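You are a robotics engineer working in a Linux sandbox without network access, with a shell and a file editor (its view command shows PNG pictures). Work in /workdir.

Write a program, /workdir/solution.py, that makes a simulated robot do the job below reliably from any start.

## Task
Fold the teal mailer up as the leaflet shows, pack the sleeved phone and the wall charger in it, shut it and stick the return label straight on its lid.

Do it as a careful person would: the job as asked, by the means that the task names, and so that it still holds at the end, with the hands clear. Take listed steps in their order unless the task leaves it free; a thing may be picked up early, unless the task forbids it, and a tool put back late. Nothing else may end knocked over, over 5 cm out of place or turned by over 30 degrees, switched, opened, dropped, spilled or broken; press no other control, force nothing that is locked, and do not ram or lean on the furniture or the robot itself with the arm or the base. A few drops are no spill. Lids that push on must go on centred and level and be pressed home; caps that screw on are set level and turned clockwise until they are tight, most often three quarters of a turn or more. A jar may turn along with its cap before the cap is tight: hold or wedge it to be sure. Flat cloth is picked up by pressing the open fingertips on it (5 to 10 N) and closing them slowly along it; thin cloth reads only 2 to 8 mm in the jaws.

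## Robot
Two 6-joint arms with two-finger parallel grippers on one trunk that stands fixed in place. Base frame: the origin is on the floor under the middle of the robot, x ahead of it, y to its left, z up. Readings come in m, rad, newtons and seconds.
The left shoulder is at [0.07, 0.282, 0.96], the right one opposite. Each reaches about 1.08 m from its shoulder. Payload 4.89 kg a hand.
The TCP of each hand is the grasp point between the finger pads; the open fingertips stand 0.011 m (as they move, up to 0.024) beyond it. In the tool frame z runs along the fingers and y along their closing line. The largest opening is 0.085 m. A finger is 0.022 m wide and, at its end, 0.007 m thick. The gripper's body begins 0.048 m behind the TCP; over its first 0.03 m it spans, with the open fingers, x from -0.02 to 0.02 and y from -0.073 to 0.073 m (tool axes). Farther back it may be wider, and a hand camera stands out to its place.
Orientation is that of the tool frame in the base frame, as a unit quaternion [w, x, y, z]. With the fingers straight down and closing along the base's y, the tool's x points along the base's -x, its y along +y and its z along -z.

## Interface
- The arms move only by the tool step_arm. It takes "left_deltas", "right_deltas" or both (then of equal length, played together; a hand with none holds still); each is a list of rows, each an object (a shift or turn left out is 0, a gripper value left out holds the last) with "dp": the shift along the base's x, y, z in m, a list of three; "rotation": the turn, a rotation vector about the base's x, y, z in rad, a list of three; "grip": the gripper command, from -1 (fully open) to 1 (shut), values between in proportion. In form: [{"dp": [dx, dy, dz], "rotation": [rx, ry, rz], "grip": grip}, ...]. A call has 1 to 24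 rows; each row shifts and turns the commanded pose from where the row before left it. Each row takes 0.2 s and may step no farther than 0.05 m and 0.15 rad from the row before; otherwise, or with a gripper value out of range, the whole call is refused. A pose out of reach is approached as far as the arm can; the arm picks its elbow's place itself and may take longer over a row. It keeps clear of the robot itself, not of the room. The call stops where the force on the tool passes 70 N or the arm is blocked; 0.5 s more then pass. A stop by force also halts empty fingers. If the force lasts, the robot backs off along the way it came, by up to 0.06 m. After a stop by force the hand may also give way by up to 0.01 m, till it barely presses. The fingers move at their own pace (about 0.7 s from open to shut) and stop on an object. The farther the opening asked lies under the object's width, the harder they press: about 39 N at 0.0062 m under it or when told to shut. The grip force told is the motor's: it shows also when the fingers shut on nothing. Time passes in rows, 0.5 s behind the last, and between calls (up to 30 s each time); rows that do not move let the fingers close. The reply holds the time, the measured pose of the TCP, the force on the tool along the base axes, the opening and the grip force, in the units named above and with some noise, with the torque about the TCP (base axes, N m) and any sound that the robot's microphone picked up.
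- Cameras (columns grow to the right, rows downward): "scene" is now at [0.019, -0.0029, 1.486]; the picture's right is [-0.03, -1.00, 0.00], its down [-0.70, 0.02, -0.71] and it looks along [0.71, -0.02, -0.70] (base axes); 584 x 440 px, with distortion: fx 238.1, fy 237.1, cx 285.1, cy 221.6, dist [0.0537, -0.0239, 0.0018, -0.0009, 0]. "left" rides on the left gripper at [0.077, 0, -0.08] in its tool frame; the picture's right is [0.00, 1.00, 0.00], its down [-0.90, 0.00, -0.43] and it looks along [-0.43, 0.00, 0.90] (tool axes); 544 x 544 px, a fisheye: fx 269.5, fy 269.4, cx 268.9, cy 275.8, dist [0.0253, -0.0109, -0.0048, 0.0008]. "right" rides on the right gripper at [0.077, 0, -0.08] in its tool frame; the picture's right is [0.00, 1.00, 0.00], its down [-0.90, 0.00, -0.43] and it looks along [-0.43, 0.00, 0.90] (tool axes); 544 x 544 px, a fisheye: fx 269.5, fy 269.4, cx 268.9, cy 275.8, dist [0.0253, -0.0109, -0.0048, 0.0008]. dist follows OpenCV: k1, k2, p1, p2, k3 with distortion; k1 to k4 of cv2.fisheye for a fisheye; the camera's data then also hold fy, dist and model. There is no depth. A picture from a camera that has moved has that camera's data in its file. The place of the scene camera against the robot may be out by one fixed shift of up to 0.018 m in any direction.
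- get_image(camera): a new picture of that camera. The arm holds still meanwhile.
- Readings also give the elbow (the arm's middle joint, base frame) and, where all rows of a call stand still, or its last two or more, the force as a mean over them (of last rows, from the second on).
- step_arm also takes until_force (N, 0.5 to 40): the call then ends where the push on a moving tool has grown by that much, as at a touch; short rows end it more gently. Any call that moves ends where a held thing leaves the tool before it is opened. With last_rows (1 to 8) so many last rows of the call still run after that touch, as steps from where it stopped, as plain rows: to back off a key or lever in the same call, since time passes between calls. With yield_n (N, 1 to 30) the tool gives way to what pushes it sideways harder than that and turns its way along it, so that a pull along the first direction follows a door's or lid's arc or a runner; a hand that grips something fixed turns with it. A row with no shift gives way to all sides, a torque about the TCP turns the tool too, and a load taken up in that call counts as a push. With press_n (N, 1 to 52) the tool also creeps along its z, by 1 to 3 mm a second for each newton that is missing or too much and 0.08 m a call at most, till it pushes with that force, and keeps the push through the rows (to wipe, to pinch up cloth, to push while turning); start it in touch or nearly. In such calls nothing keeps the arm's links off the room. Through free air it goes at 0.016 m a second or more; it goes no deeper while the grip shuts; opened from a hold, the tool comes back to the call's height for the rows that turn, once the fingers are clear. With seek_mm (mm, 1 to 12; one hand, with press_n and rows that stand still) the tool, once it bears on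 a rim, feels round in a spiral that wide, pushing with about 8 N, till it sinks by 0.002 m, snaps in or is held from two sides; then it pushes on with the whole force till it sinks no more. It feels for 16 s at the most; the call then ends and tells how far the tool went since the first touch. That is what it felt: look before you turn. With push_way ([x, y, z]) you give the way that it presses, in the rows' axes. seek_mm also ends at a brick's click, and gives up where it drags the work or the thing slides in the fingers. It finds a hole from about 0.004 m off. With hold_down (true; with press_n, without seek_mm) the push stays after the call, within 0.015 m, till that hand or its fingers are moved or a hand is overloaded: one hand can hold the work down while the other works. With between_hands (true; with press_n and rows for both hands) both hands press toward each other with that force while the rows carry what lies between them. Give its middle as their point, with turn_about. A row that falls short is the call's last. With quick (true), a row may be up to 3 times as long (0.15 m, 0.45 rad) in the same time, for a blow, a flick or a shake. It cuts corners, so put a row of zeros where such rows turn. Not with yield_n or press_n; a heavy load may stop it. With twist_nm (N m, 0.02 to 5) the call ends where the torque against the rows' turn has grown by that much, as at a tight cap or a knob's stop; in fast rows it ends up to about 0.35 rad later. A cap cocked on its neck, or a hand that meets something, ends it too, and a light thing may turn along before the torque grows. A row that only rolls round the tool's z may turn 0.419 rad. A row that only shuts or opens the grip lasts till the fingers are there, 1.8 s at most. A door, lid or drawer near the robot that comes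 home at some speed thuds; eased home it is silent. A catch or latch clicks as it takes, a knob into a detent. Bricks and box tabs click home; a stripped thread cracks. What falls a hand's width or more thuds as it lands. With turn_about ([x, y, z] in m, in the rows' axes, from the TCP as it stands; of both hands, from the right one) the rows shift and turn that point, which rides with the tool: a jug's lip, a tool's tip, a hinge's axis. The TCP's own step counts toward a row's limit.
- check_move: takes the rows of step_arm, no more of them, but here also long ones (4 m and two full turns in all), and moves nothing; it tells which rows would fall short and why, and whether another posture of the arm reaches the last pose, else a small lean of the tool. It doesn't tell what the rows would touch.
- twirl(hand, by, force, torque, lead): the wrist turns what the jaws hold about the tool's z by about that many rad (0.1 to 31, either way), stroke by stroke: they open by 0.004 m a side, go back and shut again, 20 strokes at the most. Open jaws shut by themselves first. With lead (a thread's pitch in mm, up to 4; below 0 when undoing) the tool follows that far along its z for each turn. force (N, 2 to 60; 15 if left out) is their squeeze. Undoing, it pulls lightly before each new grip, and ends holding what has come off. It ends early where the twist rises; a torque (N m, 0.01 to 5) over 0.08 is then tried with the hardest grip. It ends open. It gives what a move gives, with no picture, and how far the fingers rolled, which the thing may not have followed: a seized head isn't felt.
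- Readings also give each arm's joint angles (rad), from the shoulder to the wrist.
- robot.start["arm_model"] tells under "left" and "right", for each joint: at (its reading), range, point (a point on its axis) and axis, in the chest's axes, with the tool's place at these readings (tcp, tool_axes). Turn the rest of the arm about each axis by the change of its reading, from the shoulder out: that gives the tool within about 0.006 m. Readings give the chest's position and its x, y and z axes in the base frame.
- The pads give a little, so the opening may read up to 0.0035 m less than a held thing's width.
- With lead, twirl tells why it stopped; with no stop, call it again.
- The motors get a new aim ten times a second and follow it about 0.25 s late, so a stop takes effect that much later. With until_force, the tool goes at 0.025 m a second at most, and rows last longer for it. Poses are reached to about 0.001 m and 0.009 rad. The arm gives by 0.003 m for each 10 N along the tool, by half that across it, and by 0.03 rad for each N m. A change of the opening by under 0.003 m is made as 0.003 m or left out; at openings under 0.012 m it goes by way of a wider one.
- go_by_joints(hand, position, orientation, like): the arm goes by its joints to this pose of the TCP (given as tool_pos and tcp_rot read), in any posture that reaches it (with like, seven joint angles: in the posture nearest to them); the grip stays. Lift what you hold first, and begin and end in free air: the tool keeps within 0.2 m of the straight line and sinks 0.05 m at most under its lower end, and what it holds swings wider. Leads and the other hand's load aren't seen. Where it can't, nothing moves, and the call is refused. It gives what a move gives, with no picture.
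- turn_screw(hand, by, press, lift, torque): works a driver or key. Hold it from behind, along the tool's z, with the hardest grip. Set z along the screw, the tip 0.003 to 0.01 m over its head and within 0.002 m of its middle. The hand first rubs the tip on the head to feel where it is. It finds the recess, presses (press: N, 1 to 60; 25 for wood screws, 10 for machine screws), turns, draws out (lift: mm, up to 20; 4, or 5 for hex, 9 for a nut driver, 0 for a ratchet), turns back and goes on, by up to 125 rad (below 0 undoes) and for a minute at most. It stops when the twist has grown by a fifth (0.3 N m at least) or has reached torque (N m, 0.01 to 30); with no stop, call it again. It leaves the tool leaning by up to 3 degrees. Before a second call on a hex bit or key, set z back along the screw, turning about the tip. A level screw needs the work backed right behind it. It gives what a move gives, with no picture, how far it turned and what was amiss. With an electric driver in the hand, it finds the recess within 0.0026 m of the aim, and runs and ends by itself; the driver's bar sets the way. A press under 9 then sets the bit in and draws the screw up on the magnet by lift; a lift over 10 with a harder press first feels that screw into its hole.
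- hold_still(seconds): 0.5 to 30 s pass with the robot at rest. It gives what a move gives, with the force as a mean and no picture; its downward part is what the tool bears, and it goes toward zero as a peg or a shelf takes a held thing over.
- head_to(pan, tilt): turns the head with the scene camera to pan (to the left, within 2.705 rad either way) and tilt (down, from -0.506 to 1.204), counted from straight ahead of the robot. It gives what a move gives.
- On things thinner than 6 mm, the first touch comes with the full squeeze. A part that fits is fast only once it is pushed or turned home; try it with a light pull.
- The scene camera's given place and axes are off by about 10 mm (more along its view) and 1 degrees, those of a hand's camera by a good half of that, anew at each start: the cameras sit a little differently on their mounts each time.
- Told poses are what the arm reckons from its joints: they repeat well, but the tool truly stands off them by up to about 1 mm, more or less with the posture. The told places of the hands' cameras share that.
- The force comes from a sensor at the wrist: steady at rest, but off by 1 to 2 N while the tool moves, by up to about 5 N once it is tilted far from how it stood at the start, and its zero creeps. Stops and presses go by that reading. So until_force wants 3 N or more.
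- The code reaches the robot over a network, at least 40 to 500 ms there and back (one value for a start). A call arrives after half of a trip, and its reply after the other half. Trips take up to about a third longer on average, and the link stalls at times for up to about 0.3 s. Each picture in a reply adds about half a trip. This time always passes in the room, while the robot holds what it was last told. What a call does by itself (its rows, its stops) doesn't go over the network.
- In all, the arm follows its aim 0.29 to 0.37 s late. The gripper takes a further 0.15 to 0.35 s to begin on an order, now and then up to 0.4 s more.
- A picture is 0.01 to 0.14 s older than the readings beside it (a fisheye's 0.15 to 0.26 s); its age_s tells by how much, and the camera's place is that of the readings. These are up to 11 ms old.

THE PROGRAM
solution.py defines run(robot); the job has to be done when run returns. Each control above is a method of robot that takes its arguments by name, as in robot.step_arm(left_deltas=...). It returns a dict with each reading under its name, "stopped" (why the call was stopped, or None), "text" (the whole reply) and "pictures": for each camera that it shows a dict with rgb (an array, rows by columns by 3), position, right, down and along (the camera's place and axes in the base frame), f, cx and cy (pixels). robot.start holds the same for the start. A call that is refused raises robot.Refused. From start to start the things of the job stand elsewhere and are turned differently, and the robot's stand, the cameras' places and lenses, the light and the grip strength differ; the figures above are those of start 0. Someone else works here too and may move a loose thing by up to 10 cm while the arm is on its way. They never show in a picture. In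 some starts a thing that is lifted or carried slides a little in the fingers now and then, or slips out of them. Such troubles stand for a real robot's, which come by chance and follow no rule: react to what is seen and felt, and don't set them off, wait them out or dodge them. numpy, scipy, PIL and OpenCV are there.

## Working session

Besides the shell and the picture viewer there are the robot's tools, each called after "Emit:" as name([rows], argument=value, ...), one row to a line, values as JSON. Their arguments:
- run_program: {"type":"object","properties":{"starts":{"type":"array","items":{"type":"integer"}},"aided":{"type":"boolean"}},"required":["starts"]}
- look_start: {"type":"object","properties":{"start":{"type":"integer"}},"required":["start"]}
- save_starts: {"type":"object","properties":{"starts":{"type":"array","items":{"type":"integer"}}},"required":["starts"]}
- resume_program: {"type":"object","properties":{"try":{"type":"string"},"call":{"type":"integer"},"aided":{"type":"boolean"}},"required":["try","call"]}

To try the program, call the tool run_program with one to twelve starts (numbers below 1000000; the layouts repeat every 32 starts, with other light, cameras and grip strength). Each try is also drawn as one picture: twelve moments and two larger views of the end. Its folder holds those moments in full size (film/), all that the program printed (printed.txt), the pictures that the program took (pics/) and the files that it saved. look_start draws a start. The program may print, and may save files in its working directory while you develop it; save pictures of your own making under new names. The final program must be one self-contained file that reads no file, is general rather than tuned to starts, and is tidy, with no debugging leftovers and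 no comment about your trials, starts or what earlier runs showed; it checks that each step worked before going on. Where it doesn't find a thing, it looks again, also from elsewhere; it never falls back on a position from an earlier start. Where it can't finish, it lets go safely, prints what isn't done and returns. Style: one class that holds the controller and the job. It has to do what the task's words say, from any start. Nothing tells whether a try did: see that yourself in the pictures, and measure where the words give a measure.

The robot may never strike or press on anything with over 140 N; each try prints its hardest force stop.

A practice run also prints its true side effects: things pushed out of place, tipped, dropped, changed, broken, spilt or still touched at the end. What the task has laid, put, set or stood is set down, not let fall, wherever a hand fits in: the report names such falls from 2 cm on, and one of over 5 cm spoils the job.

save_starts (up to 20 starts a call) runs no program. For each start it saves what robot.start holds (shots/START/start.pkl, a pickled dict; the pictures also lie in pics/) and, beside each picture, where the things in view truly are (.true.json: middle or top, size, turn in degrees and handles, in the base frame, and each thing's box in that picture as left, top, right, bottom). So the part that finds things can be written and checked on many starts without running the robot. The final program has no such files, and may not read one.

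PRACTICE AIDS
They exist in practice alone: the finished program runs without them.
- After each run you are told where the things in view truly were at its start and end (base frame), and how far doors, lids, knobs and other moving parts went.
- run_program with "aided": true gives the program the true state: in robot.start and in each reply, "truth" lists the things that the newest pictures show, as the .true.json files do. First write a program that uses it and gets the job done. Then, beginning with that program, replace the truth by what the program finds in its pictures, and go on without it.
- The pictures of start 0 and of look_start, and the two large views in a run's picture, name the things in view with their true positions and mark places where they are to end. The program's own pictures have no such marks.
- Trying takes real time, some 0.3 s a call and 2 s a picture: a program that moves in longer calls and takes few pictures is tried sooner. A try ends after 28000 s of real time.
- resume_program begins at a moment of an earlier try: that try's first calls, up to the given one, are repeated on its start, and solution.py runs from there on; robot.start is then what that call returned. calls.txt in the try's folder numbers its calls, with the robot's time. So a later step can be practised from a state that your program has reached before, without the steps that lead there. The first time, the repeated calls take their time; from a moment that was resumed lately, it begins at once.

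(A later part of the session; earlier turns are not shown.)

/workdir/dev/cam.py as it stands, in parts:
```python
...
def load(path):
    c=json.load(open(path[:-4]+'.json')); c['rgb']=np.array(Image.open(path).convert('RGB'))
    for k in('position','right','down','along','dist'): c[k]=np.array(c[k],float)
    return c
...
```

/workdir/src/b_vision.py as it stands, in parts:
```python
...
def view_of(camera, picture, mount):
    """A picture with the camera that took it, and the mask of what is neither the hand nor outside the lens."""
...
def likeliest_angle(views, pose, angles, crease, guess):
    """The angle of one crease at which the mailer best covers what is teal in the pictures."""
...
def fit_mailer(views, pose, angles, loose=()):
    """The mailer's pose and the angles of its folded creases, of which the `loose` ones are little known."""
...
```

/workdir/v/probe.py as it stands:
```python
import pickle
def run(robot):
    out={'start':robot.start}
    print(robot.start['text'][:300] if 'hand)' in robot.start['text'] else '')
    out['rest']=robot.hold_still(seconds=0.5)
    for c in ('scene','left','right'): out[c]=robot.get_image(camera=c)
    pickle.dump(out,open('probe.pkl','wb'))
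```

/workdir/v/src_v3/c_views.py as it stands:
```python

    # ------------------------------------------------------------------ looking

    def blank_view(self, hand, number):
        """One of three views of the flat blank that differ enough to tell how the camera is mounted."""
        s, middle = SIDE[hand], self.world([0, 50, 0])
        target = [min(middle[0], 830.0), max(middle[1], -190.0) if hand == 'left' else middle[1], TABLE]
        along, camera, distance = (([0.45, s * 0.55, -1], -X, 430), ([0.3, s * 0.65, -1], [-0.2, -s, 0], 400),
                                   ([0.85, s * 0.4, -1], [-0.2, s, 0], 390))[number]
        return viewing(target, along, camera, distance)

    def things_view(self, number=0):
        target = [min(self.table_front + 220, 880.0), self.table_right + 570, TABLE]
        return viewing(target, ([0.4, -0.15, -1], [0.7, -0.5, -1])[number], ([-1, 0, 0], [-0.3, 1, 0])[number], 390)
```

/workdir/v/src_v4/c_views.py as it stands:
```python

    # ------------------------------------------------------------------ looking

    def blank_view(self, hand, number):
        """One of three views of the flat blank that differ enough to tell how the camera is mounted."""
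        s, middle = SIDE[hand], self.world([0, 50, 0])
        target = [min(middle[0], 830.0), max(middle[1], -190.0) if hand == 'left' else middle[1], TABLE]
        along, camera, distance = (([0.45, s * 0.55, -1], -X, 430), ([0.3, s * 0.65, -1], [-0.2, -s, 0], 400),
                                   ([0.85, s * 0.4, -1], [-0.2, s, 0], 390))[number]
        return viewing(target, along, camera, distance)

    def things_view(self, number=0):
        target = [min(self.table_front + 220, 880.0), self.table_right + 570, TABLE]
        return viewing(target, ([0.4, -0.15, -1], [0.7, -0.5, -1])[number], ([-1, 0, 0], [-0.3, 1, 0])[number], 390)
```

View /workdir/v/a.png

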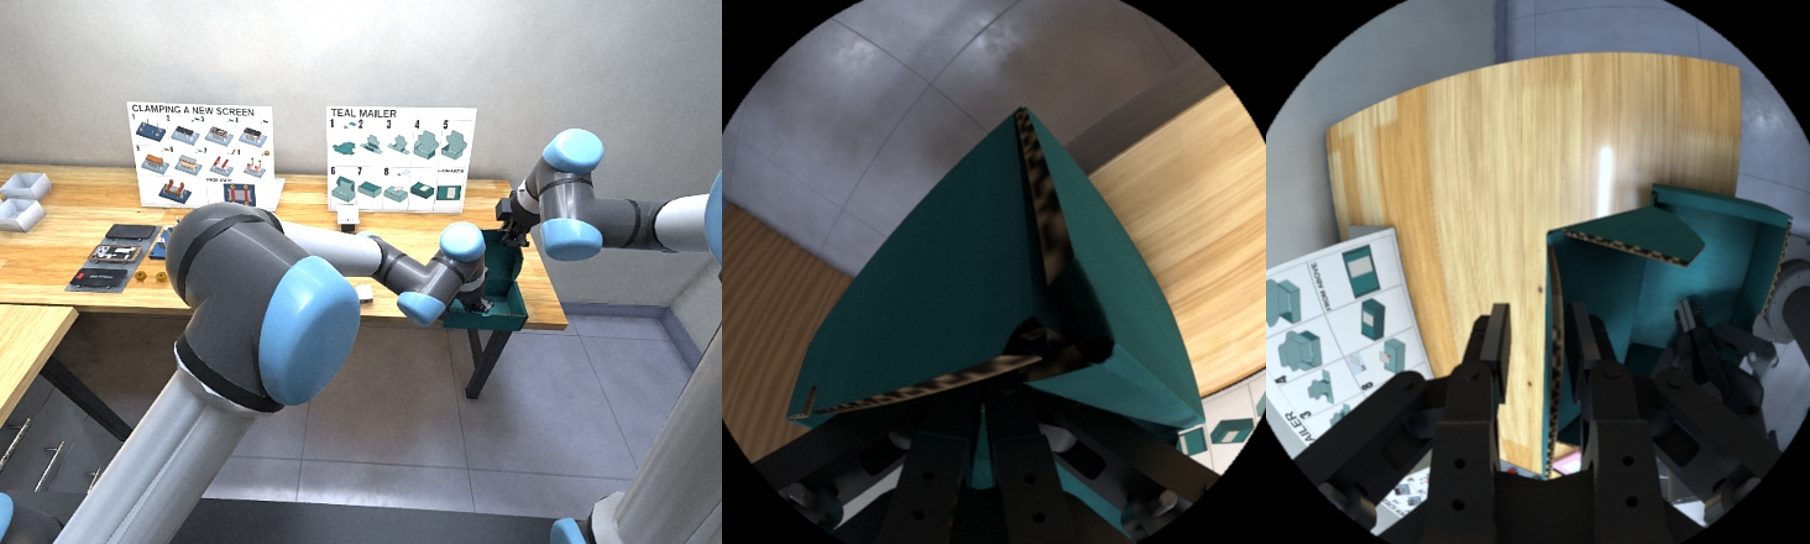

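```bash
cd /workdir; python3 - <<'E'
import pickle
for r in ('050_start81','051_start81'):
    d=pickle.load(open(f'runs/{r}/probe.pkl','rb'))
    for k in ('start','rest'): print(r,k,d[k]['right_opening'],d[k]['right_finger_force'])
E
cp v/probe.py solution.py; cat src/c_views.py; grep -h -B3 -A2 "front up" runs/047_start*/log.txt runs/049_start*/log.txt | grep -E "saw|back up|front up" | cut -c1-200
```

```text
050_start81 start 0.0032 10.8
050_start81 rest 0.016 0.8
051_start81 start 0.0032 26.9
051_start81 rest 0.0032 26.8

    # ------------------------------------------------------------------ looking

    def look(self, *cameras):
        """New pictures, taken once the arms have come to rest."""
        self.rest(0.8)
        return [view_of(camera, self.robot.get_image(camera=camera)['pictures'][camera], self.mounts[camera])
                for camera in cameras]

    def blank_view(self, hand, number):
        """One of four views of the flat blank that differ enough to tell how the camera is mounted."""
        s, middle = SIDE[hand], self.world([0, 50, 0])
        if number == 3:
            away = unit((middle - [60, -420 * s, 0]) * [1, 1, 0])
            return viewing(middle - away * max(90, (middle - [60, -420 * s, 0]) @ away - 880),
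                           0.6 * away - Z, -away, 235)
        target = [min(middle[0], 830.0), max(middle[1], -190.0) if hand == 'left' else middle[1], TABLE]
        along, camera, distance = (([0.45, s * 0.55, -1], -X, 430), ([0.12, s * 0.65, -1], [-0.2, -s, 0], 400),
                                   ([0.85, s * 0.4, -1], [-0.2, s, 0], 390))[number]
        return viewing(target, along, camera, distance)

    def aside(self, hand):
        """Where a hand waits, looking at the mailer."""
        s = SIDE[hand]
        return self.at(*viewing([0, 25, 75], [-s * 0.66, 0.45, -0.6], [s, -0.7, 0], 320)[:3])

    def sight_blank(self):
        """Finds the blank roughly with the scene camera, turning the head if need be."""
        for pan in (None, -0.5, 0.4):
            if pan is not None:
                self.note(self.robot.head_to(pan=pan, tilt=0.75))
            pose, score = search_mailer(self.look('scene'), np.array([850.0, -100.0, 0.0]), {}, 450, 180)
            if score > 0.5:
                return self.set_pose(pose)
        raise RuntimeError('the blank is not in sight')

    def survey(self):
        """Finds the blank and the table's edges, and from the blank's outline how the hands' cameras sit."""
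        def model(values):
            for view in views:
                seat(view, values[3:9] if view.camera == 'left' else values[9:])
            return draw_mailer(views, values[:3], {})

        self.sight_blank()
        views = []
        for numbers in ((0, 1), (2, 3), (3, 2), (1, 0)):
            self.move({hand: [self.blank_view(hand, number)] for hand, number in zip(HANDS, numbers)})
            views += self.look(*HANDS)
        pose = search_mailer(views, self.pose(), {}, 150, 180)[0]
        values, found = fit(model, [*pose, *np.zeros(12)], [20, 20, 10] + [0.5, 0.5, 0.5, 5, 5, 5] * 2, teal,
                            (20, 14, 8, 5, 3, 2))
        model(values)
        self.set_pose(values[:3])
        self.mounts.update(left=values[3:9], right=values[9:])
        self.table_front, self.table_right = (table_edge(views, axis, self.origin) + 4 for axis in (0, 1))
        self.saw('survey', found, views)
        return found > 0.72

    def find_mailer(self, expected=(), cameras=HANDS):
        """Takes the mailer's pose, and the angles of the creases just folded, from the free hands' cameras."""
        views, results = self.look(*(hand for hand in cameras if hand != self.holder)), []
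        known = {**self.angles, **dict(expected)}
        loose = [crease for crease in known if crease in expected or crease in LID and len(views) > 1]
        for reach in (0, 50, 125, 250):
            pose, angles = self.pose(), dict(known)
            if reach:
                pose = search_mailer(views, pose, angles, reach, 15 * (2 + reach // 50))[0]
            for _ in range(2):
                for crease in known if reach > 50 else loose:
                    angles[crease] = likeliest_angle(views, pose, angles, crease, known[crease])
                pose, angles, found = fit_mailer(views, pose, angles, loose)
                results.append((found - reach / 2500, pose, dict(angles)))
                self.saw('mailer', found, views, pose, {crease: angles[crease] for crease in loose})
                if found > 0.85:
                    break
            found, pose, angles = max(results, key=lambda result: result[0])
            if found > (0.6 if reach else 0.78):
                break
        if found < 0.5:
            raise RuntimeError('the mailer is not where or as it should be')
        # One camera tells less than two, so a small change that it shows is taken by half.
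        change = np.array([*(pose - self.pose())[:2], wrap(pose[2] - self.pose()[2])])
        self.set_pose(pose - change / 2 * (len(views) == 1 and np.abs(change).max() < 3))
        self.angles.update({crease: angles[crease] for crease in loose})
        return views

    def spot(self, name, views, near=None):
        """The thing as these pictures show it, anywhere on the table or near where it was; None if they do not."""
        area = np.array([self.table_front + 10, self.table_front + DEPTH,
                         self.table_right + 20, self.table_right + 770])
        if near is not None:
            area = np.clip(np.repeat(near.top[:2], 2) + [-125, 125, -125, 125], area[[0, 0, 2, 2]], area[[1, 1, 3, 3]])
        others = self.others(name)
        pose, found, look = max((search_thing(views, look, area, others) + (look,) for look in LOOKS[name]),
                                key=lambda result: result[1] - 0.1 * (result[2] is not LOOKS[name][0]))
        self.saw(name, found, views, pose)
        thing = described(name, look, pose, views)
        expected = look.solid or near is not None and same_place(near, thing)
        return thing if found > (0.42 if expected else 0.55) else None

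    def find_things(self, *names, needed=None):
        """The left hand looks for things, from more and more places till it has those needed; gives the rest."""
        target, missing, views = [min(self.table_front + 220, 880.0), self.table_right + 570, TABLE], list(names), []
        for shift, along, camera in ((0, [0.7, -0.5, -1], [-0.3, 1, 0]), (0, [0.4, -0.15, -1], -X),
                                     (-130 * X, [0.1, -0.2, -1], -X), (-220 * Y, [0.45, -0.5, -1], -X)):
            self.go('left', [viewing(np.add(target, shift), along, camera, 390)])
            # Two views count together: glare on the table is white too, but it moves with the camera.
            views = views[-1:] + self.look('left')
            for name in missing[:] if len(views) == 2 else ():
                thing = name in self.things and self.spot(name, views, self.things[name]) or self.spot(name, views)
                if thing:
                    self.things[name] = thing
                    missing.remove(name)
            if not missing or needed and needed not in missing:
                break
        return missing

    def refind(self, name):
        if self.find_things(name):
            raise RuntimeError(f'the {name} is not in sight')
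      saw mailer q0.85 [r] err [-1.2  0.3] 0.3 right outer 51(50) right top 44(35) right inner 12(22) shot12
221.4 #97 back up: rW=4 B=90 Lid=2 box(1 -0 y-0 t0) l(-20 6 6)F(-5 -2 26)w0 r(105 62 127)F(-2 1 2)w0
225.9 #98 front up: F=92 B=84 Lid=1 box(1 -0 y-0 t0) l(-20 6 6)F(-5 -3 27)w0 r(29 -61 52)F(-2 1 2)w0
      saw mailer q0.92 [r] err [-0.6 -0.7] 0.4 back 84(84) front 89(89) shot13
      saw mailer q0.82 [r] err [-2.7  0.3] 0.2 right outer 50(50) right top 44(35) right inner 12(22)
240.8 #97 back up: B=90 Lid=2 rW=3 box(2 -0 y-0 t0) l(-18 6 6)F(-3 -3 23)w0 r(106 61 128)F(-1 1 -1)w0
245.4 #98 front up: F=91 B=85 Lid=1 box(2 1 y-0 t0) l(-18 6 6)F(-5 -3 24)w0 r(30 -63 53)F(-1 0 -0)w0
      saw mailer q0.84 [r] err [-1.7 -0.6] -0.1 back 85(85) front 89(90) shot13
      saw mailer q0.85 [r] err [-1.5 -0.7] -0.2 back 85(85) front 89(90)
      saw mailer q0.89 [r] err [-3.  -0.3] -0.5 right outer 50(50) right top 44(38) right inner 12(20) shot13
263.7 #105 back up: B=90 Lid=3 rW=2 box(2 0 y0 t0) l(-18 6 6)F(-2 -3 27)w0 r(107 61 127)F(2 1 1)w0
268.4 #106 front up: B=86 Lid=1 F=91 box(2 0 y0 t0) l(-18 6 6)F(-1 -3 26)w0 r(31 -62 52)F(0 -2 1)w0
      saw mailer q0.94 [r] err [-1.8  0. ] -0.4 back 86(86) front 89(90) shot14
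      saw mailer q0.81 [r] err [-1.5  0.4] -0.1 right outer 50(50) right top 50(37) right inner 6(21)
243.7 #105 back up: B=90 rW=3 Lid=2 box(2 0 y0 t0) l(-20 5 5)F(-2 -4 25)w0 r(106 61 127)F(4 3 0)w0
248.3 #106 front up: B=86 F=93 Lid=1 box(2 0 y0 t0) l(-20 5 5)F(-2 -4 25)w0 r(30 -61 52)F(1 -2 -0)w0
      saw mailer q0.87 [r] err [-1.2  0.3] 0.1 back 86(86) front 89(89) shot14
      saw mailer q0.79 [r] err [-1.6 -1.1] 0.3 right outer 50(50) right top 44(36) right inner 12(22)
223.4 #97 back up: B=91 rW=2 Lid=3 box(1 1 y-0 t0) l(-17 7 7)F(-3 -2 26)w0 r(106 61 127)F(1 4 -3)w0
227.8 #98 front up: F=90 B=84 Lid=1 box(1 1 y-0 t0) l(-17 7 7)F(-3 -3 26)w0 r(31 -62 53)F(-0 0 -1)w0
      saw mailer q0.94 [r] err [-1.  -0.3] 0.2 back 85(84) front 89(89) shot13
      saw mailer q0.93 [r] err [-2.7 -0.2] -0.2 right outer 50(50) right top 44(36) right inner 12(23) shot12
221.4 #97 back up: B=90 rW=5 box(2 0 y0 t0) l(-18 6 7)F(-2 -3 23)w0 r(106 62 127)F(-1 1 1)w0
225.9 #98 front up: F=93 B=85 box(2 0 y0 t0) l(-18 6 6)F(-2 -4 23)w0 r(30 -61 53)F(-1 -1 -1)w0
      saw mailer q0.90 [r] err [-2.1  1.1] -0.0 back 85(85) front 89(89) shot13
      saw mailer q0.86 [r] err [-3.1 -1.3] -0.2 right outer 50(50) right top 39(35) right inner 13(21) shot12
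205.0 #97 back up: B=90 Lid=3 rW=1 box(3 1 y0 t0) l(-19 5 6)F(-2 1 25)w0 r(105 60 128)F(-2 4 1)w0
209.1 #98 front up: F=90 B=83 Lid=1 box(3 1 y0 t0) l(-19 5 6)F(-2 -1 25)w0 r(30 -63 52)F(-0 -1 0)w0
      saw mailer q0.93 [r] err [-2.6 -0.5] -0.3 back 83(83) front 89(88) shot13
      saw mailer q0.68 [r] err [-0.7  4.2] 0.6 right outer 51(50) right top 60(34) right inner 15(23)
232.7 #112 back up: rW=4 Lid=2 B=90 box(1 -0 y0 t0) l(-19 5 6)F(-5 -3 23)w0 r(107 61 128)F(-1 2 -2)w0
236.8 #113 front up: Lid=1 B=84 F=93 box(1 -0 y0 t0) l(-19 6 6)F(-5 -3 23)w0 r(31 -62 53)F(1 -1 -1)w0
      saw mailer q0.89 [r] err [-0.6  0.7] 0.2 back 85(84) front 89(88) shot15
      saw mailer q0.84 [r] err [-3.4 -0. ] -0.1 right outer 50(50) right top 46(35) right inner 7(23)
257.9 #116 back up: rW=5 B=90 box(3 0 y0 t0) l(-20 5 5)F(-1 -2 20)w0 r(106 62 127)F(1 1 -2)w0
262.2 #117 front up: B=84 F=93 box(3 0 y0 t0) l(-20 5 5)F(-1 -3 20)w0 r(30 -61 53)F(0 -3 -0)w0
      saw mailer q0.95 [r] err [-2.8  1. ] -0.0 back 85(84) front 89(89) shot16
      saw mailer q0.87 [r] err [-0.8 -2. ] -0.0 right outer 50(50) right top 44(35) right inner 12(23) shot12
210.6 #97 back up: rT=36 rBE=86 B=90 rW=2 Lid=4 box(1 2 y0 t0) l(-19 6 6)F(-1 -2 23)w0 r(108 61 127)F(-2 3 -1)w0
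215.0 #98 front up: F=90 rO=49 rT=35 rBE=84 B=84 Lid=1 box(1 2 y0 t0) l(-19 6 6)F(-1 -1 23)w0 r(32 -62 52)F(-1 1 -0)w0
      saw mailer q0.91 [r] err [-0.2 -1.3] 0.2 back 85(84) front 89(88) shot13
      saw mailer q0.70 [r] err [-2.7  8.7] 0.3 right outer 50(50) right top 60(35) right inner 15(22)
218.3 #97 back up: B=90 Lid=2 rW=3 box(3 -1 y0 t0) l(-17 6 6)F(-2 -2 26)w0 r(107 60 128)F(-1 0 -1)w0
222.8 #98 front up: F=92 B=84 Lid=1 box(3 -1 y0 t0) l(-17 6 6)F(-2 -2 26)w0 r(30 -62 52)F(-0 -1 -1)w0
      saw mailer q0.80 [r] err [-3.5  1.6] -0.0 back 84(84) front 89(89) shot13
      saw mailer q0.82 [r] err [-3.8  1.7] 0.0 back 84(84) front 89(89)
      saw mailer q0.82 [r] err [-2.1 -0.2] 0.6 right outer 50(50) right top 40(33) right inner 13(23)
217.4 #100 back up: B=90 rW=5 box(2 0 y-1 t0) l(-19 7 6)F(-1 -3 25)w0 r(106 62 127)F(1 -1 1)w0
221.7 #101 front up: F=92 B=83 box(2 0 y-1 t0) l(-19 7 6)F(-1 -3 25)w0 r(30 -62 53)F(2 -2 1)w0
      saw mailer q0.96 [r] err [-2.  -0.3] 0.7 back 83(83) front 89(88) shot14
      saw mailer q0.84 [r] err [-1.6  1.2] -0.2 right outer 51(50) right top 44(37) right inner 12(22)
224.0 #99 back up: rW=4 B=90 Lid=2 box(1 -1 y0 t0) l(-18 6 6)F(-2 -3 24)w0 r(107 60 128)F(1 3 0)w0
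228.2 #100 front up: F=92 B=85 Lid=1 box(1 0 y0 t0) l(-18 6 6)F(-2 -3 25)w0 r(32 -62 53)F(0 -0 -1)w0
      saw mailer q0.87 [r] err [-1.7  1.3] 0.2 back 85(85) front 89(88) shot13
      saw mailer q0.86 [r] err [-1.6 -0.7] -0.0 right outer 50(50) right top 43(36) right inner 11(21) shot14
242.1 #115 back up: rW=1 Lid=3 B=91 box(1 0 y0 t0) l(-19 6 7)F(-3 -2 25)w0 r(106 61 127)F(1 5 3)w0
246.3 #116 front up: Lid=1 B=84 F=90 box(1 0 y0 t0) l(-19 6 7)F(-3 -2 25)w0 r(30 -63 52)F(-0 0 2)w0
      saw mailer q0.84 [r] err [-0.4 -0.4] 0.0 back 85(84) front 89(89) shot15
      saw mailer q0.84 [r] err [-0.2 -0.4] 0.0 back 85(84) front 89(89)
```

Emit:
resume_program(try="048_start56", call=112, aided=true)

```text
start 56: the program ran to its end; ended at 247 s after 4 calls; force stops 0; side effects: rp box is still touched; picture: runs/053_start56/film.png
truly, at the start (base frame, m): teal mailer middle [0.784, -0.261, 0.741], turned -127.0 degrees; sleeved phone middle [0.731, 0.051, 0.748], turned -61.0 degrees; teal mailer inside top [0.788, -0.263, 0.743], turned -127.0 degrees; wall charger middle [0.98, 0.088, 0.751], turned 26.0 degrees; return label middle [0.891, -0.011, 0.793], turned -115.0 degrees; orange silicone pad middle [0.707, 0.273, 0.753], turned -90.0 degrees; teal mailer right front ear middle [0.656, -0.299, 0.741], turned to -0.0 degrees (shut 90.0, open 0.0); pressure plate middle [0.795, 0.273, 0.755], turned -90.0 degrees; teal mailer right inner wall middle [0.676, -0.406, 0.741], turned to 0.0 degrees (shut 90.0, open 0.0); teal mailer right wall top middle [0.695, -0.381, 0.741], turned to 0.0 degrees (shut 90.0, open 0.0); grey press parts mat middle [0.811, 0.273, 0.745], turned -90.0 degrees; teal mailer right outer wall middle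 [0.714, -0.355, 0.741], turned to -0.0 degrees (shut 90.0, open 0.0); brass thumb nut middle [0.717, 0.374, 0.748], turned -90.0 degrees; red clamp bar middle [0.875, 0.273, 0.755], turned -90.0 degrees; teal mailer front wall middle [0.719, -0.212, 0.741], turned to 0.0 degrees (shut 90.0, open 0.0); brass thumb nut middle [0.717, 0.428, 0.748], turned -90.0 degrees
truly, at the end (base frame, m): teal mailer middle [0.644, -0.272, 0.741], turned -91.0 degrees; sleeved phone middle [0.731, 0.051, 0.748], turned -61.0 degrees; teal mailer inside top [0.648, -0.272, 0.743], turned -91.0 degrees; wall charger middle [0.98, 0.088, 0.751], turned 26.0 degrees; return label middle [0.891, -0.011, 0.793], turned -115.0 degrees; teal mailer front wall middle [0.591, -0.27, 0.77], turned to 88.4 degrees (shut 90.0, open 0.0); teal mailer back wall middle [0.699, -0.273, 0.771], turned to 84.7 degrees (shut 90.0, open 0.0); teal mailer left front ear middle [0.616, -0.186, 0.77], turned to 90.4 degrees (shut 90.0, open 0.0); teal mailer left back ear middle [0.678, -0.186, 0.771], turned to 86.4 degrees (shut 90.0, open 0.0); teal mailer left outer wall middle [0.647, -0.154, 0.742], turned to 0.0 degrees (shut 90.0, open 0.0); teal mailer lid middle [0.705, -0.273, 0.85], turned to 1.4 degrees (shut 90.0, open 0.0); teal mailer right front ear middle [0.612, -0.356, 0.77], turned to 90.7 degrees (shut 90.0, open 0.0); teal mailer right back ear middle [0.674, -0.359, 0.771], turned to 86.2 degrees (shut 90.0, open 0.0); teal mailer left lid wing middle [0.708, -0.175, 0.851], turned to 0.0 degrees (shut 90.0, open 0.0); teal mailer left wall top middle [0.648, -0.122, 0.742], turned to -0.2 degrees (shut 90.0, open 0.0); teal mailer right outer wall middle [0.642, -0.379, 0.764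], turned to 50.2 degrees (shut 90.0, open 0.0)
truly, parts that move: teal mailer right front ear turns from 90 (shut) to 0 (open) degrees: -0 at the start, -74.6 to 160.5 on the way, 90.7 at the end; teal mailer right inner wall turns from 90 (shut) to 0 (open) degrees: 0 at the start, 0 to 44.3 on the way, 21.9 at the end; teal mailer right wall top turns from 90 (shut) to 0 (open) degrees: 0 at the start, 0 to 68.2 on the way, 36.3 at the end; teal mailer right outer wall turns from 90 (shut) to 0 (open) degrees: -0 at the start, -0 to 93 on the way, 50.2 at the end; teal mailer front wall turns from 90 (shut) to 0 (open) degrees: 0 at the start, -0.6 to 160 on the way, 88.4 at the end; teal mailer right back ear turns from 90 (shut) to 0 (open) degrees: 0 at the start, -42.8 to 155.7 on the way, 86.2 at the end; teal mailer right lid wing turns from 90 (shut) to 0 (open) degrees: 0 at the start, 0 to 17.1 on the way, 3.9 at the end; teal mailer back wall turns from 90 (shut) to 0 (open) degrees: -0 at the start, -0.4 to 154.4 on the way, 84.7 at the end
```

```bash
cd /workdir; cp v/final_v9.py solution.py; cat src/b_card.py; grep -A3 "front up" runs/049_start56/log.txt | cut -c1-200; ls runs/049_start56 | head -50
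```

```text
def rectangle(x0, x1, y0, y1):
    return np.array([(x0, y0), (x1, y0), (x1, y1), (x0, y1)], float)


def panels():
    """The panels of the flat blank, parents first: parent, a point and the axis of the crease, outline."""
    out = {'base': (None, None, None, rectangle(-88, 88, -52.5, 52.5)),
           'front': ('base', (0, -52.5), -X, rectangle(-84.7, 84.7, -110, -52.5)),
           'back': ('base', (0, 52.5), X, rectangle(-84.7, 84.7, 52.5, 111)),
           'lid': ('back', (0, 111), X, rectangle(-77, 77, 111, 212)),
           'flap': ('lid', (0, 212), X, np.array([(-71.8, 212), (71.8, 212), (71.8, 243), (66.5, 255), (53, 262.7),
                                                  (-53, 262.7), (-66.5, 255), (-71.8, 243)]))}
    ear = np.array([(84.7, 55.5), (129, 55.5), (132.6, 59), (132.6, 91.5), (108, 106.5), (84.7, 107.7)])
    wing = np.array([(77, 113), (92, 117), (106, 128), (117, 142), (125, 157), (125, 187.3), (77, 204.5)])
    inner = np.array([(153, -49.4), (208.5, -46.4), (208.5, 46.4), (153, 49.4)])
    for hand, s in SIDE.items():
        for name, parent, outline in (('front ear', 'front', ear * [1, -1]), ('back ear', 'back', ear),
                                      ('outer', 'base', rectangle(88, 146.5, -53.4, 53.4)),
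                                      ('top', hand + ' outer', rectangle(146.5, 153, -49.5, 49.5)),
                                      ('inner', hand + ' top', inner), ('wing', 'lid', wing)):
            out[f'{hand} {name}'] = (parent, (s * outline[0, 0], 0), -s * Y, outline * [s, 1.0])
    return out


PANELS = panels()

# A thing on the table: the middle of its top, the heading of its length, and length, width and height.
Thing = namedtuple('Thing', 'top yaw size')


def flat(yaw):
    return turn(Z, yaw)[:2, :2]


def footprint(thing):
    """Points all round the outline of a thing."""
    corners = rectangle(-0.5, 0.5, -0.5, 0.5) * thing.size[:2] @ flat(thing.yaw).T + thing.top[:2]
    return np.vstack([np.linspace(a, b, 6, endpoint=False) for a, b in zip(corners, np.roll(corners, 1, 0))])


def same_place(one, other):
    return np.linalg.norm(one.top - other.top) < 9 and abs(sin(one.yaw - other.yaw)) < 0.12


def distance_to(outline, points):
    """How far each point lies outside a convex outline; below 0 inside."""
    a, edge = outline, np.roll(outline, -1, 0) - outline
    off = points[:, None] - a
    along = np.clip((off * edge).sum(-1) / (edge * edge).sum(-1), 0, 1)
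    distance = np.linalg.norm(off - along[..., None] * edge, axis=-1).min(1)
    side = edge[:, 0] * off[..., 1] - edge[:, 1] * off[..., 0]
    return np.where((side > 0).all(1) | (side < 0).all(1), -distance, distance)


def clearance(pose, points):
    """The room between the flat blank at (x, y, yaw) and the nearest of these points."""
    points = (points - pose[:2]) @ flat(pose[2])
    return min(distance_to(panel[3], points).min() for panel in PANELS.values())


def distance_to_thing(thing, points):
    """How far the nearest of these points lies from a thing that stands on the table."""
    beside = np.abs((points[:, :2] - thing.top[:2]) @ flat(thing.yaw)) - thing.size[:2] / 2
    out = np.column_stack([beside, points[:, 2] - thing.top[2]])
    return (np.linalg.norm(np.maximum(out, 0), axis=1) + np.minimum(out.max(1), 0)).min()


def hand_points(way):
    """Points on the outside of a hand and its camera."""
    half = way.gap / 2
    outline = [(0, half + 7, 11), (17, half + 14, 12), (34, half + 23, 13), (51, half + 31, 14),
               (70, 48 + half / 2, 14), (88, 61 + half / 4, 14), (40, half, 20), (65, half / 2 + 10, 20)]
    points = [(a * x, b * y, -up) for up, y, x in outline for a in (-1, 0, 1) for b in (-1, 1)]
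    points += [(40 * cos(a), 40 * sin(a), -up) for a in range(0, 360, 45) for up in (88, 120, 160)]
    points += [(x, y, -up) for x in (65, 95) for y in (-19, 19) for up in (88, 125)]
    return way.tip + np.array(points) @ way.rot.T
228.2 #100 front up: F=92 B=85 Lid=1 box(1 0 y0 t0) l(-18 6 6)F(-2 -3 25)w0 r(32 -62 53)F(0 -0 -1)w0
      saw mailer q0.87 [r] err [-1.7  1.3] 0.2 back 85(85) front 89(88) shot13
234.1 #104 --- lock the right wall: F=88 box(2 -1 y-0 t0) l(-17 5 6)F(-2 -2 25)w0 r(107 -47 267)F(1 1 -1)w0
239.3 #105 raised: rO=90 rBE=90 rW=6 B=84 box(2 -1 y-0 t0) l(-17 5 6)F(-1 -2 25)w0 r(76 -4 67)F(3 1 -1)w56
calls.txt
film
film.png
log.txt
pics
printed.txt
shot01.pkl
shot02.pkl
shot03.pkl
shot04.pkl
shot05.pkl
shot06.pkl
shot07.pkl
shot08.pkl
shot09.pkl
shot10.pkl
shot11.pkl
shot12.pkl
shot13.pkl
shot14.pkl
shot15.pkl
shot16.pkl
shot17.pkl
shot18.pkl
shot19.pkl
shot20.pkl
shot21.pkl
shot22.pkl
shot23.pkl
shot24.pkl
shot25.pkl
shot26.pkl
shot27.pkl
shot28.pkl
shot29.pkl
shot30.pkl
shot31.pkl
shot32.pkl
shot33.pkl
shot34.pkl
shot35.pkl
shot36.pkl
shot37.pkl
shot38.pkl
shot39.pkl
shot40.pkl
shot41.pkl
shot42.pkl
shot43.pkl
shot44.pkl
```

```bash
cd /workdir; sed -n 1,175p src/b_vision.py; cat dev/sv.py; cat dev/build.py; cat v/body.py
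```

```text
# ---------------------------------------------------------------------- pictures
# A colour gives a signal whose steepest fall is its edge, and how surely each pixel is of that colour.

def teal(r, g, b):
    return g - r, np.clip((g - r - 4) / (0.12 * (g + r) + 4) - 0.5, 0, 1) * (b < 1.35 * g + 12)


def pink(r, g, b):
    share = np.clip(((r + b) / 2 - g - 3) / (0.5 * np.minimum(0.17 * g, 255 - g) + 2) - 0.4, 0, 1)
    return b - g + 0.5 * (r - g), share * (b > g - 0.1 * r) * (g > 0.4 * r) * (r > 0.85 * b)


def white(r, g, b):
    tint = (np.maximum(r, g) - np.minimum(r, b)) / (r + 20)
    return np.minimum(np.minimum(r, g), b), np.clip((0.28 - tint) / 0.2, 0, 1) * np.clip((b - 80) / 50, 0, 1)


def wood(r, g, b):
    return r - b, np.clip((r - b) / (0.08 * r + 5) - 1.0, 0, 1) * np.clip((r - 90) / 40, 0, 1)


def view_of(camera, picture, mount):
    """A picture with the camera that took it, and the mask of what is neither the hand nor outside the lens."""
    rgb = cv2.GaussianBlur(np.asarray(picture['rgb'], np.float32), (0, 0), 0.7)
    rows, columns = np.indices(rgb.shape[:2])
    clear = ((rgb.max(-1) > 70) | (teal(*cv2.split(rgb))[1] > 0.3)).astype(np.float32)
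    clear *= np.hypot(columns - picture['cx'], rows - picture['cy']) < 272
    clear[:3] = clear[-3:] = clear[:, :3] = clear[:, -3:] = 0
    view = SimpleNamespace(camera=camera, picture=picture, rgb=rgb, clear=clear, layers={})
    seat(view, mount)
    return view


def seat(view, mount):
    """Corrects the told place of the camera by a small turn and shift in its own axes."""
    told = np.column_stack([view.picture[axis] for axis in ('right', 'down', 'along')])
    view.axes = told @ cv2.Rodrigues(np.radians(mount[:3]))[0]
    view.position = 1000.0 * np.asarray(view.picture['position']) + told @ mount[3:]


def project(view, points):
    """The pixels at which points show."""
    x, y, z = np.moveaxis((points - view.position) @ view.axes, -1, 0)
    lens, k, off = view.picture, view.picture['dist'], np.hypot(x, y) + 1e-9
    if lens['model'] == 'fisheye':
        angle = np.minimum(np.arctan2(off, z), 1.5)
        square = angle * angle
        scale = angle * (1 + square * (k[0] + square * (k[1] + square * (k[2] + square * k[3])))) / off
        u, v = x * scale, y * scale
    else:
        x, y = np.array([x, y]) / np.maximum(z, off / 1.7)
        square = x * x + y * y
        scale = 1 + square * (k[0] + square * (k[1] + square * k[4]))
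        u = x * scale + 2 * k[2] * x * y + k[3] * (square + 2 * x * x)
        v = y * scale + 2 * k[3] * x * y + k[2] * (square + 2 * y * y)
    return np.stack([lens['f'] * u + lens['cx'], lens['fy'] * v + lens['cy']], -1)


def layers(view, colour):
    if colour not in view.layers:
        view.layers[colour] = [np.float32(part) for part in colour(*cv2.split(view.rgb))]
    return view.layers[colour]


def share_at(view, colour, points):
    """How surely each point shows this colour."""
    at = np.clip(project(view, points) + 0.5, 0, np.array(view.clear.shape[::-1]) - 1).astype(int)
    return layers(view, colour)[1][at[..., 1], at[..., 0]]


def silhouette(view, outlines):
    mask = np.zeros(view.clear.shape, np.uint8)
    for outline in outlines:
        cv2.fillPoly(mask, [np.int32(outline * 16)], 1, shift=4)
    return mask


def sample(image, pixels):
    pixels = np.float32(pixels)
    return cv2.remap(image, pixels[..., 0], pixels[..., 1], cv2.INTER_LINEAR).reshape(pixels.shape[:-1])


def dotted(corners, step):
    """Points all round an outline."""
    out = []
    for a, b in zip(corners, np.roll(corners, -1, 0)):
        count = int(np.ceil(np.linalg.norm(b - a) / step))
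        out.append(a + (np.arange(count)[:, None] + 0.5) / count * (b - a))
    return np.vstack(out)


def edges(view, outlines, colour, reach):
    """Searches across the silhouette of some outlines for the edge of a colour.

    Gives the points of the silhouette that are in sight, their normals and how far out the edge lies, in pixels.
    """
    points, normals = np.vstack(outlines), []
    for outline in outlines:
        along = np.roll(outline, -1, 0) - np.roll(outline, 1, 0)
        across = along[:, ::-1] * [1, -1] * np.sign(cv2.contourArea(np.float32(outline), True))
        normals.append(across / (np.linalg.norm(across, axis=1, keepdims=True) + 1e-9))
    normals, steps = np.vstack(normals), np.arange(-reach - 3, reach + 4.0)
    lines = points[:, None] + steps[:, None] * normals[:, None]
    covered = sample(np.float32(silhouette(view, outlines)), points[:, None] + [[[2.5], [4], [6]]] * normals[:, None])
    signal, share = (sample(layer, lines) for layer in layers(view, colour))
    fall = signal[:, :-2] - signal[:, 2:]
    score = fall[:, 2:-2] * (share[:, :-6] - share[:, 6:] > 0.25) * (1 - 0.5 * (steps[3:-3] / (reach + 1)) ** 2)
    score *= (fall[:, 2:-2] >= fall[:, 1:-3]) & (fall[:, 2:-2] > fall[:, 3:-1])
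    best = score.argmax(1)
    before, peak, after = (np.take_along_axis(fall, best[:, None] + n, 1)[:, 0] for n in (1, 2, 3))
    offsets = steps[best + 3] + 0.5 * (after - before) / np.maximum(2 * peak - before - after, 1e-6)
    offsets[score.max(1) < 6] = np.nan
    seen = np.flatnonzero((covered.max(1) < 0.01) & (sample(view.clear, lines)[:, reach + 1] > 0.5))
    return seen, normals[seen], offsets[seen]


def fit(model, start, spread, colour, reaches):
    """Moves a model till its silhouettes lie on the edges of a colour.

    The model gives pairs of a view and the outlines in it; `spread` is how unsure each starting value is.
    Gives the values and the part of the silhouettes that was found.
    """
    start, spread = np.asarray(start, float), np.asarray(spread, float)
    change = np.zeros(len(start))
    for reach in reaches:
        drawn = model(start + change * spread)
        found = [edges(view, outlines, colour, reach) for view, outlines in drawn]

        def across(drawing):
            return np.concatenate([(np.vstack(outlines)[seen] * normals).sum(1)
                                   for (_, outlines), (seen, normals, _) in zip(drawing, found)])

        offsets, here = np.concatenate([part[2] for part in found]), across(drawn)
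        good = np.isfinite(offsets)
        slopes = np.column_stack([across(model(start + (change + nudge) * spread)) - here
                                  for nudge in 0.01 * np.eye(len(start))])[good] / 0.01
        step, errors = np.zeros(len(start)), offsets[good]
        for width in np.geomspace(reach, max(0.8, reach / 4), 6):
            weighted = slopes.T / (1 + ((errors - slopes @ step) / width) ** 2) ** 2 / 4
            step = np.linalg.solve(weighted @ slopes + np.eye(len(start)), weighted @ errors - change)
        change += step
    return start + change * spread, (np.abs(errors - slopes @ step) < 1.5).sum() / max(len(offsets), 20)


def scan(views, colour, inside, outside, poses):
    """How well a colour fills the points `inside` and shuns those `outside`, at each of some poses (x, y, yaw)."""
    points, scores = np.vstack([inside, outside]), []
    for part in np.array_split(poses, 1 + len(poses) * len(points) // 200000):
        c, s = cos(part[:, 2:]), sin(part[:, 2:])
        placed = np.stack(np.broadcast_arrays(part[:, :1] + c * points[:, 0] - s * points[:, 1],
                                              part[:, 1:2] + s * points[:, 0] + c * points[:, 1], points[:, 2]), -1)
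        shares = [share_at(view, colour, placed) for view in views]
        scores.append(np.mean([share[:, :len(inside)].mean(1) - share[:, len(inside):].sum(1) / max(1, len(outside))
                               for share in shares], axis=0))
    return np.concatenate(scores)


def grid(*axes):
    return np.stack(np.meshgrid(*axes, indexing='ij'), -1).reshape(-1, len(axes)).astype(float)


def lifted(points, height):
    return np.column_stack([points, np.full(len(points), height)])


OUTLINES = {name: lifted(dotted(panel[3], 9.0), CARD / 2) for name, panel in PANELS.items()}
CREASES = list(PANELS)[1:]
LID = ('lid', 'flap', 'left wing', 'right wing')


def folded(angles):
    """The axes and the origin of each panel in the mailer's frame, with the creases folded by these angles."""
    out = {'base': (np.eye(3), np.zeros(3))}
from vis import *
import pickle
def load(run,n):
    d=pickle.load(open(glob.glob('/workdir/runs/%s/shot%02d.pkl'%(run,n))[0],'rb'))
    d['V']=[view_of(p['camera'],dict(p,rgb=cv2.imdecode(p['png'],1)),d['state']['mounts'][p['camera']]) for p in d['views']]
    return d
def allshots(pat):
    for f in sorted(glob.glob('/workdir/runs/%s/shot*.pkl'%pat)):
        run=f.split('/')[-2]; n=int(f[-6:-4]); yield run,n
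def crop(im,P,m=30,k=2):
    P=np.asarray(P)*k; a=np.maximum(P.min(0)-m,0).astype(int); b=(P.max(0)+m).astype(int); s=(b-a).max(); 
    out=np.zeros((s,s,3),np.uint8); c=im[a[1]:a[1]+s,a[0]:a[0]+s]; out[:c.shape[0],:c.shape[1]]=c; return out
"""build.py: solution.py = src/* + the run() body read from stdin (dev runs)"""
import sys,glob
body=sys.stdin.read()
code=''.join(open(f).read() for f in sorted(glob.glob('/workdir/src/*.py')))
open('/workdir/solution.py','w').write(code+'\n\n'+body)
compile(code+'\n\n'+body,'s','exec')
def run(robot):
    import sys,traceback
    out=sys.stdout; sys.stdout=open('log.txt','w',buffering=1)
    try: Dev(robot).run()
    except Exception: traceback.print_exc(file=sys.stdout); out.write('exception\n')
    sys.stdout=out; print(open('log.txt').read().split('\n')[-2][:200])
```

```bash
cd /workdir; sed -n 175,330p src/b_vision.py; cat dev/vis.py | head -30
cat > dev/p56.py <<'E'
from sv import *
import pickle
d=load('049_start56',13); st=d['state']
p=pickle.load(open('/workdir/runs/053_start56/probe.pkl','rb'))
pic=p['start']['pictures']['right']
v=view_of('right',pic,st['mounts']['right'])
print(st['pose'],st['angles'])
known={**st['angles'],'front':89.,'back':84.}
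ims=[]
for dp in ([0,0,0],[3,0,0],[-3,0,0],[0,3,0],[0,-3,0],[6,6,0],[-6,6,0],[6,-6,0],[-6,-6,0]):
    pose=np.array([644,-272,-91.])+dp; angles=dict(known); loose=['back','front']
    for _ in range(2):
        for c in loose: angles[c]=likeliest_angle([v],pose,angles,c,known[c])
        l={c:angles[c] for c in loose}
        pose,angles,found=fit_mailer([v],pose,angles,loose)
        print(dp,l,pose.round(1),round(found,2),{c:round(angles[c],1) for c in loose})
        if found>.85: break
cv2.imwrite('/workdir/v/a.png',np.hstack([pic['rgb'],d['V'][0].picture['rgb']])[...,::-1])
E
cd dev; python3 p56.py
```

```text
    out = {'base': (np.eye(3), np.zeros(3))}
    for name in CREASES:
        parent, pivot, axis, _ = PANELS[name]
        rot, pivot = cv2.Rodrigues(axis * np.radians(angles.get(name, 0.0)))[0], np.array([*pivot, CARD / 2])
        out[name] = out[parent][0] @ rot, out[parent][0] @ (pivot - rot @ pivot) + out[parent][1]
    return out


def draw_mailer(views, pose, angles):
    """The outlines of the faces that the panels turn toward each camera."""
    axes, origin, drawing = turn(Z, pose[2]), np.array([*pose[:2], TABLE]), []
    panels = [(OUTLINES[name] @ (axes @ rot).T + axes @ shift + origin, axes @ rot[:, 2])
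              for name, (rot, shift) in folded(angles).items()]
    ends = np.cumsum([len(points) for points, _ in panels])[:-1]
    for view in views:
        faces = [points + CARD / 2 * np.clip((view.position - points[0]) @ normal / 20, -1, 1) * normal
                 for points, normal in panels]
        drawing.append((view, np.split(project(view, np.vstack(faces)), ends)))
    return drawing


def search_mailer(views, pose, angles, reach, swing):
    """The pose within `reach` and `swing` of a guess at which the mailer best covers what is teal, and how well."""
    inside = np.vstack([(0.7 * OUTLINES[name][::4] + 0.3 * OUTLINES[name].mean(0)) @ rot.T + shift
                        for name, (rot, shift) in folded(angles).items()])
    around = grid(np.arange(-270, 271, 30), np.arange(-180, 331, 30))
    apart = np.linalg.norm(around[:, None] - inside[:, :2], axis=-1).min(1)
    outside = lifted(around[(apart > 30) & (apart < 58)], 0.0)
    for reach, step, swing, notch in ((reach, 25, swing, 15), (24, 6, 12, 3)):
        shifts = np.arange(-reach, reach + 1, step)
        poses = pose + grid(shifts, shifts, np.arange(-swing, swing + 1, notch))
        scores = scan(views, teal, inside + TABLE * Z, outside + TABLE * Z, poses)
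        pose = poses[scores.argmax()]
    return pose, scores.max()


def likeliest_angle(views, pose, angles, crease, guess):
    """The angle of one crease at which the mailer best covers what is teal in the pictures."""
    votes = [view.clear * (2 * layers(view, teal)[1] - 1) for view in views]
    tried = guess + np.arange(-108.0, 43.0, 6.0)
    tried = tried[(tried > -50) & (tried < max(guess + 1, 93 if crease == 'lid' else 108))]
    scores = [sum(cv2.sumElems(vote * silhouette(view, outlines))[0]
                  for vote, (view, outlines) in zip(votes, draw_mailer(views, pose, {**angles, crease: angle})))
              for angle in tried]
    return tried[np.argmax(scores - 8.0 * np.abs(tried - guess))]


def fit_mailer(views, pose, angles, loose=()):
    """The mailer's pose and the angles of its folded creases, of which the `loose` ones are little known."""
    def model(values):
        return draw_mailer(views, values[:3], dict(zip(angles, values[3:])))

    spread = [4, 4, 2] + [7 if name in loose else 2 for name in angles]
    values, found = fit(model, [*pose, *angles.values()], spread, teal, (12, 8, 5, 3, 2))
    return values[:3], dict(zip(angles, values[3:])), found


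def table_edge(views, axis, near):
    """Where the table top begins along x or y, as seen from over the table near a point on it."""
    inward, along = np.eye(3)[axis], np.eye(3)[1 - axis]
    tried, score = np.arange(-450, 100, 0.5), 0.0
    points = near + tried[:, None, None] * inward + np.arange(-200, 201, 20)[:, None] * along
    for view in views:
        signal, share = layers(view, wood)
        outer, before, after, inner = (project(view, points + step * inward) for step in (-7, -1.5, 1.5, 7))
        rise = np.clip(sample(signal, after) - sample(signal, before), 0, 60) * sample(share, inner)
        rise *= (1 - sample(share, outer)) * (1 - sample(layers(view, teal)[1], outer))
        score = score + rise.sum(1) * (view.position[axis] > near[axis] + tried + 10)
    return near[axis] + tried[score.argmax()]


# What the cameras go by: a colour, the length, width and height of the part that has it, and whether its sides do.
Look = namedtuple('Look', 'colour size solid')
LOOKS = {'phone': [Look(pink, (102.0, 58.0, 17.0), True)],
         'label': [Look(white, (60.0, 85.0, 52.5), False)],
         'charger': [Look(white, (45.0, 35.0, 22.0), False), Look(white, (45.0, 21.0, 36.0), False)]}


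def fit_thing(views, look, pose, floor=TABLE, reaches=(10, 7, 4, 2)):
    """The pose of a thing near a guess, and how well it fits the pictures."""
    x, y = np.array(look.size[:2]) / 2
    bevel = np.array([(x, y - 2.5), (x - 2.5, y), (2.5 - x, y), (-x, y - 2.5)])
    # Rounded edges put the outline a little below the top; where the sides show, their foot adds to it.
    outlines = [lifted(dotted(np.vstack([bevel, -bevel]), 4.0), floor + look.size[2] - 2.8)]
    outlines += [lifted(dotted(rectangle(15 - x, x - 15, -y, y), 4.0), floor + 2)] * look.solid

    def model(values):
        placed = [outline @ turn(Z, values[2]).T + [*values[:2], 0] for outline in outlines]
        return [(view, [project(view, points) for points in placed]) for view in views]

    return fit(model, pose, [10, 10, 15], look.colour, reaches)


def search_thing(views, look, area, avoid=(), floor=TABLE):
    """The likeliest pose of a thing within an area (x0, x1, y0, y1) and off some others, and how well it fits."""
    size, step = np.array(look.size[:2]), min(look.size[:2]) / 4
    box = rectangle(-0.5, 0.5, -0.5, 0.5)
    inside = lifted(dotted(box * (size - 12), size.sum() / 7), floor + look.size[2])
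    outside = lifted(dotted(box * (size + 20), size.sum() / 5), floor + look.size[2])
    spots = grid(np.arange(*area[:2], step), np.arange(*area[2:], step), [0])
    for other in avoid:
        spots = spots[distance_to(footprint(other)[::6], spots[:, :2]) > 8]
    middle = lifted(box * min(size) * 0.6, floor + look.size[2]) if look.colour is white else inside
    spots = spots[np.argsort(-scan(views, look.colour, middle, outside, spots))[:300]]
    poses = (spots[:, None] + grid([0], [0], np.arange(0, 180, 15))).reshape(-1, 3)
    scores, results = scan(views, look.colour, inside, outside, poses), []
    for _ in range(4):
        guess = poses[scores.argmax()]
        pose, found = fit_thing(views, look, guess, floor)
        results.append((pose, found * np.clip(2 * scan(views, look.colour, inside, outside, pose[None])[0], 0, 1)))
        scores[(np.linalg.norm(poses[:, :2] - guess[:2], axis=1) < 25) & (abs(sin(poses[:, 2] - guess[2])) < 0.6)] = -1
    return max(results, key=lambda result: result[1])


def whole_phone(sleeve, views, floor, ground):
    """The pose of the phone, which stands out of its sleeve at the end where the ground's colour does not show."""
    end = lifted(grid([58, 64, 70], [-15, 0, 15]), floor + 12)
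    yaw = sleeve[2] + 180 * scan(views, ground, end, end[:0], sleeve + grid([0], [0], [0, 180])).argmin()
    return np.array([*(sleeve[:2] + flat(yaw) @ [11, 0]), yaw])


def described(name, look, pose, views):
    """The whole thing of which this part was found."""
    size = np.array(look.size)
    if name == 'phone':
        pose, size[:2] = whole_phone(pose, views, TABLE, wood), (126, 59)
    elif name == 'charger':
        size += [38, 1, 0]                      # its pins may be at either end
    else:
        pose[2] += 180 * (sin(pose[2]) > 0)     # the end with the barcode overhangs the block toward the robot
        size[1] += 16                           # and the block stands out behind
    return Thing(np.array([*pose[:2], TABLE + size[2]]), pose[2], size)


def fit_held_label(views, tip, axes):
    """How the label lies in fingers that point along the y of `axes` and down: its shift, its turn and the fit."""
    outline = dotted(rectangle(-30, 30, -42.5, 42.5), 4.0)

    def model(values):
        points = lifted(outline @ flat(values[2]).T + [values[0], 31.5 + values[1]], values[3])
        return [(view, [project(view, tip + points @ (axes @ turn(X, -values[4])).T)]) for view in views]

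    values, found = fit(model, [0, 0, 0, 0, 35], [6, 6, 6, 0.7, 3], white, (12, 8, 5, 3, 2))
    return values[:3], found
import glob,sys,time
sys.path.insert(0,'/workdir/dev')
exec(''.join(open(f).read() for f in sorted(glob.glob('/workdir/src/*.py')) if 'z_dev' not in f))
from ds import shots,STARTS
np.set_printoptions(precision=1,suppress=True,linewidth=220)
NAMES={'front':'front wall','back':'back wall','lid':'lid','flap':'tuck flap'}
for h_ in HANDS:
    for a_,b_ in(('front ear','front ear'),('back ear','back ear'),('outer','outer wall'),('top','wall top'),('inner','inner wall'),('wing','lid wing')): NAMES[h_+' '+a_]=h_+' '+b_
def tpose(d,n='teal mailer'):
    t=d['truth'][n]; return np.array([t['centre'][0]*1000,t['centre'][1]*1000,t['yaw']])
def tangles(d): return {k:d['truth'].get('teal mailer '+v,{'now':0})['now'] for k,v in NAMES.items()}
def overlay(view,outlines,colour,reach=3,k=2):
    im=cv2.resize(np.ascontiguousarray(view.picture['rgb']),None,fx=k,fy=k,interpolation=cv2.INTER_CUBIC)
    seen,n,o=edges(view,outlines,colour,reach); P=np.vstack(outlines)[seen]
    for p,oo in zip(P,o):
        cv2.circle(im,tuple(int(v) for v in np.round(((p+.5)*k-.5)*8)),12,(255,0,0) if not abs(oo)<1.5 else (255,255,0),-1,cv2.LINE_AA,3)
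    return im
def sheet(ims,out='/workdir/v/a.png',cols=3,sz=None):
    sz=sz or ims[0].shape[1::-1]; ims=[cv2.resize(i,sz,interpolation=cv2.INTER_AREA) for i in ims]
    while len(ims)%cols: ims.append(ims[0]*0)
    cv2.imwrite(out,np.vstack([np.hstack(ims[k:k+cols]) for k in range(0,len(ims),cols)])[...,::-1])
[ 647.9 -266.6  -93. ] {'back': np.float64(77.46848976247587), 'left back ear': np.float64(85.95640277513782), 'right back ear': np.float64(86.00639752717639), 'left front ear': np.float64(89.9843936861842), 'right front ear': np.float64(89.95564012862624), 'front': np.float64(76.4394172204177), 'right outer': np.float64(50.61814638426853), 'right top': np.float64(44.317834237325535), 'right inner': np.float64(12.232967261527183)}
[0, 0, 0] {'back': np.float64(84.0), 'front': np.float64(77.0)} [ 644.7 -270.4  -91.1] 0.92 {'back': np.float64(85.4), 'front': np.float64(76.3)}
[3, 0, 0] {'back': np.float64(84.0), 'front': np.float64(89.0)} [ 645.8 -270.3  -90.8] 0.88 {'back': np.float64(85.6), 'front': np.float64(89.0)}
[-3, 0, 0] {'back': np.float64(84.0), 'front': np.float64(77.0)} [ 644.6 -270.4  -91.1] 0.92 {'back': np.float64(85.4), 'front': np.float64(76.3)}
[0, 3, 0] {'back': np.float64(84.0), 'front': np.float64(77.0)} [ 644.7 -270.   -91.1] 0.93 {'back': np.float64(85.3), 'front': np.float64(76.4)}
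[0, -3, 0] {'back': np.float64(84.0), 'front': np.float64(77.0)} [ 644.6 -270.8  -91.1] 0.91 {'back': np.float64(85.5), 'front': np.float64(76.3)}
[6, 6, 0] {'back': np.float64(84.0), 'front': np.float64(71.0)} [ 644.7 -269.7  -91.1] 0.9 {'back': np.float64(85.2), 'front': np.float64(76.3)}
[-6, 6, 0] {'back': np.float64(84.0), 'front': np.float64(89.0)} [ 644.8 -269.7  -91.1] 0.88 {'back': np.float64(85.2), 'front': np.float64(89.3)}
[6, -6, 0] {'back': np.float64(90.0), 'front': np.float64(71.0)} [ 644.7 -271.4  -91.1] 0.89 {'back': np.float64(85.6), 'front': np.float64(76.3)}
[-6, -6, 0] {'back': np.float64(84.0), 'front': np.float64(89.0)} [ 645.1 -271.5  -91. ] 0.88 {'back': np.float64(85.7), 'front': np.float64(89.2)}
```

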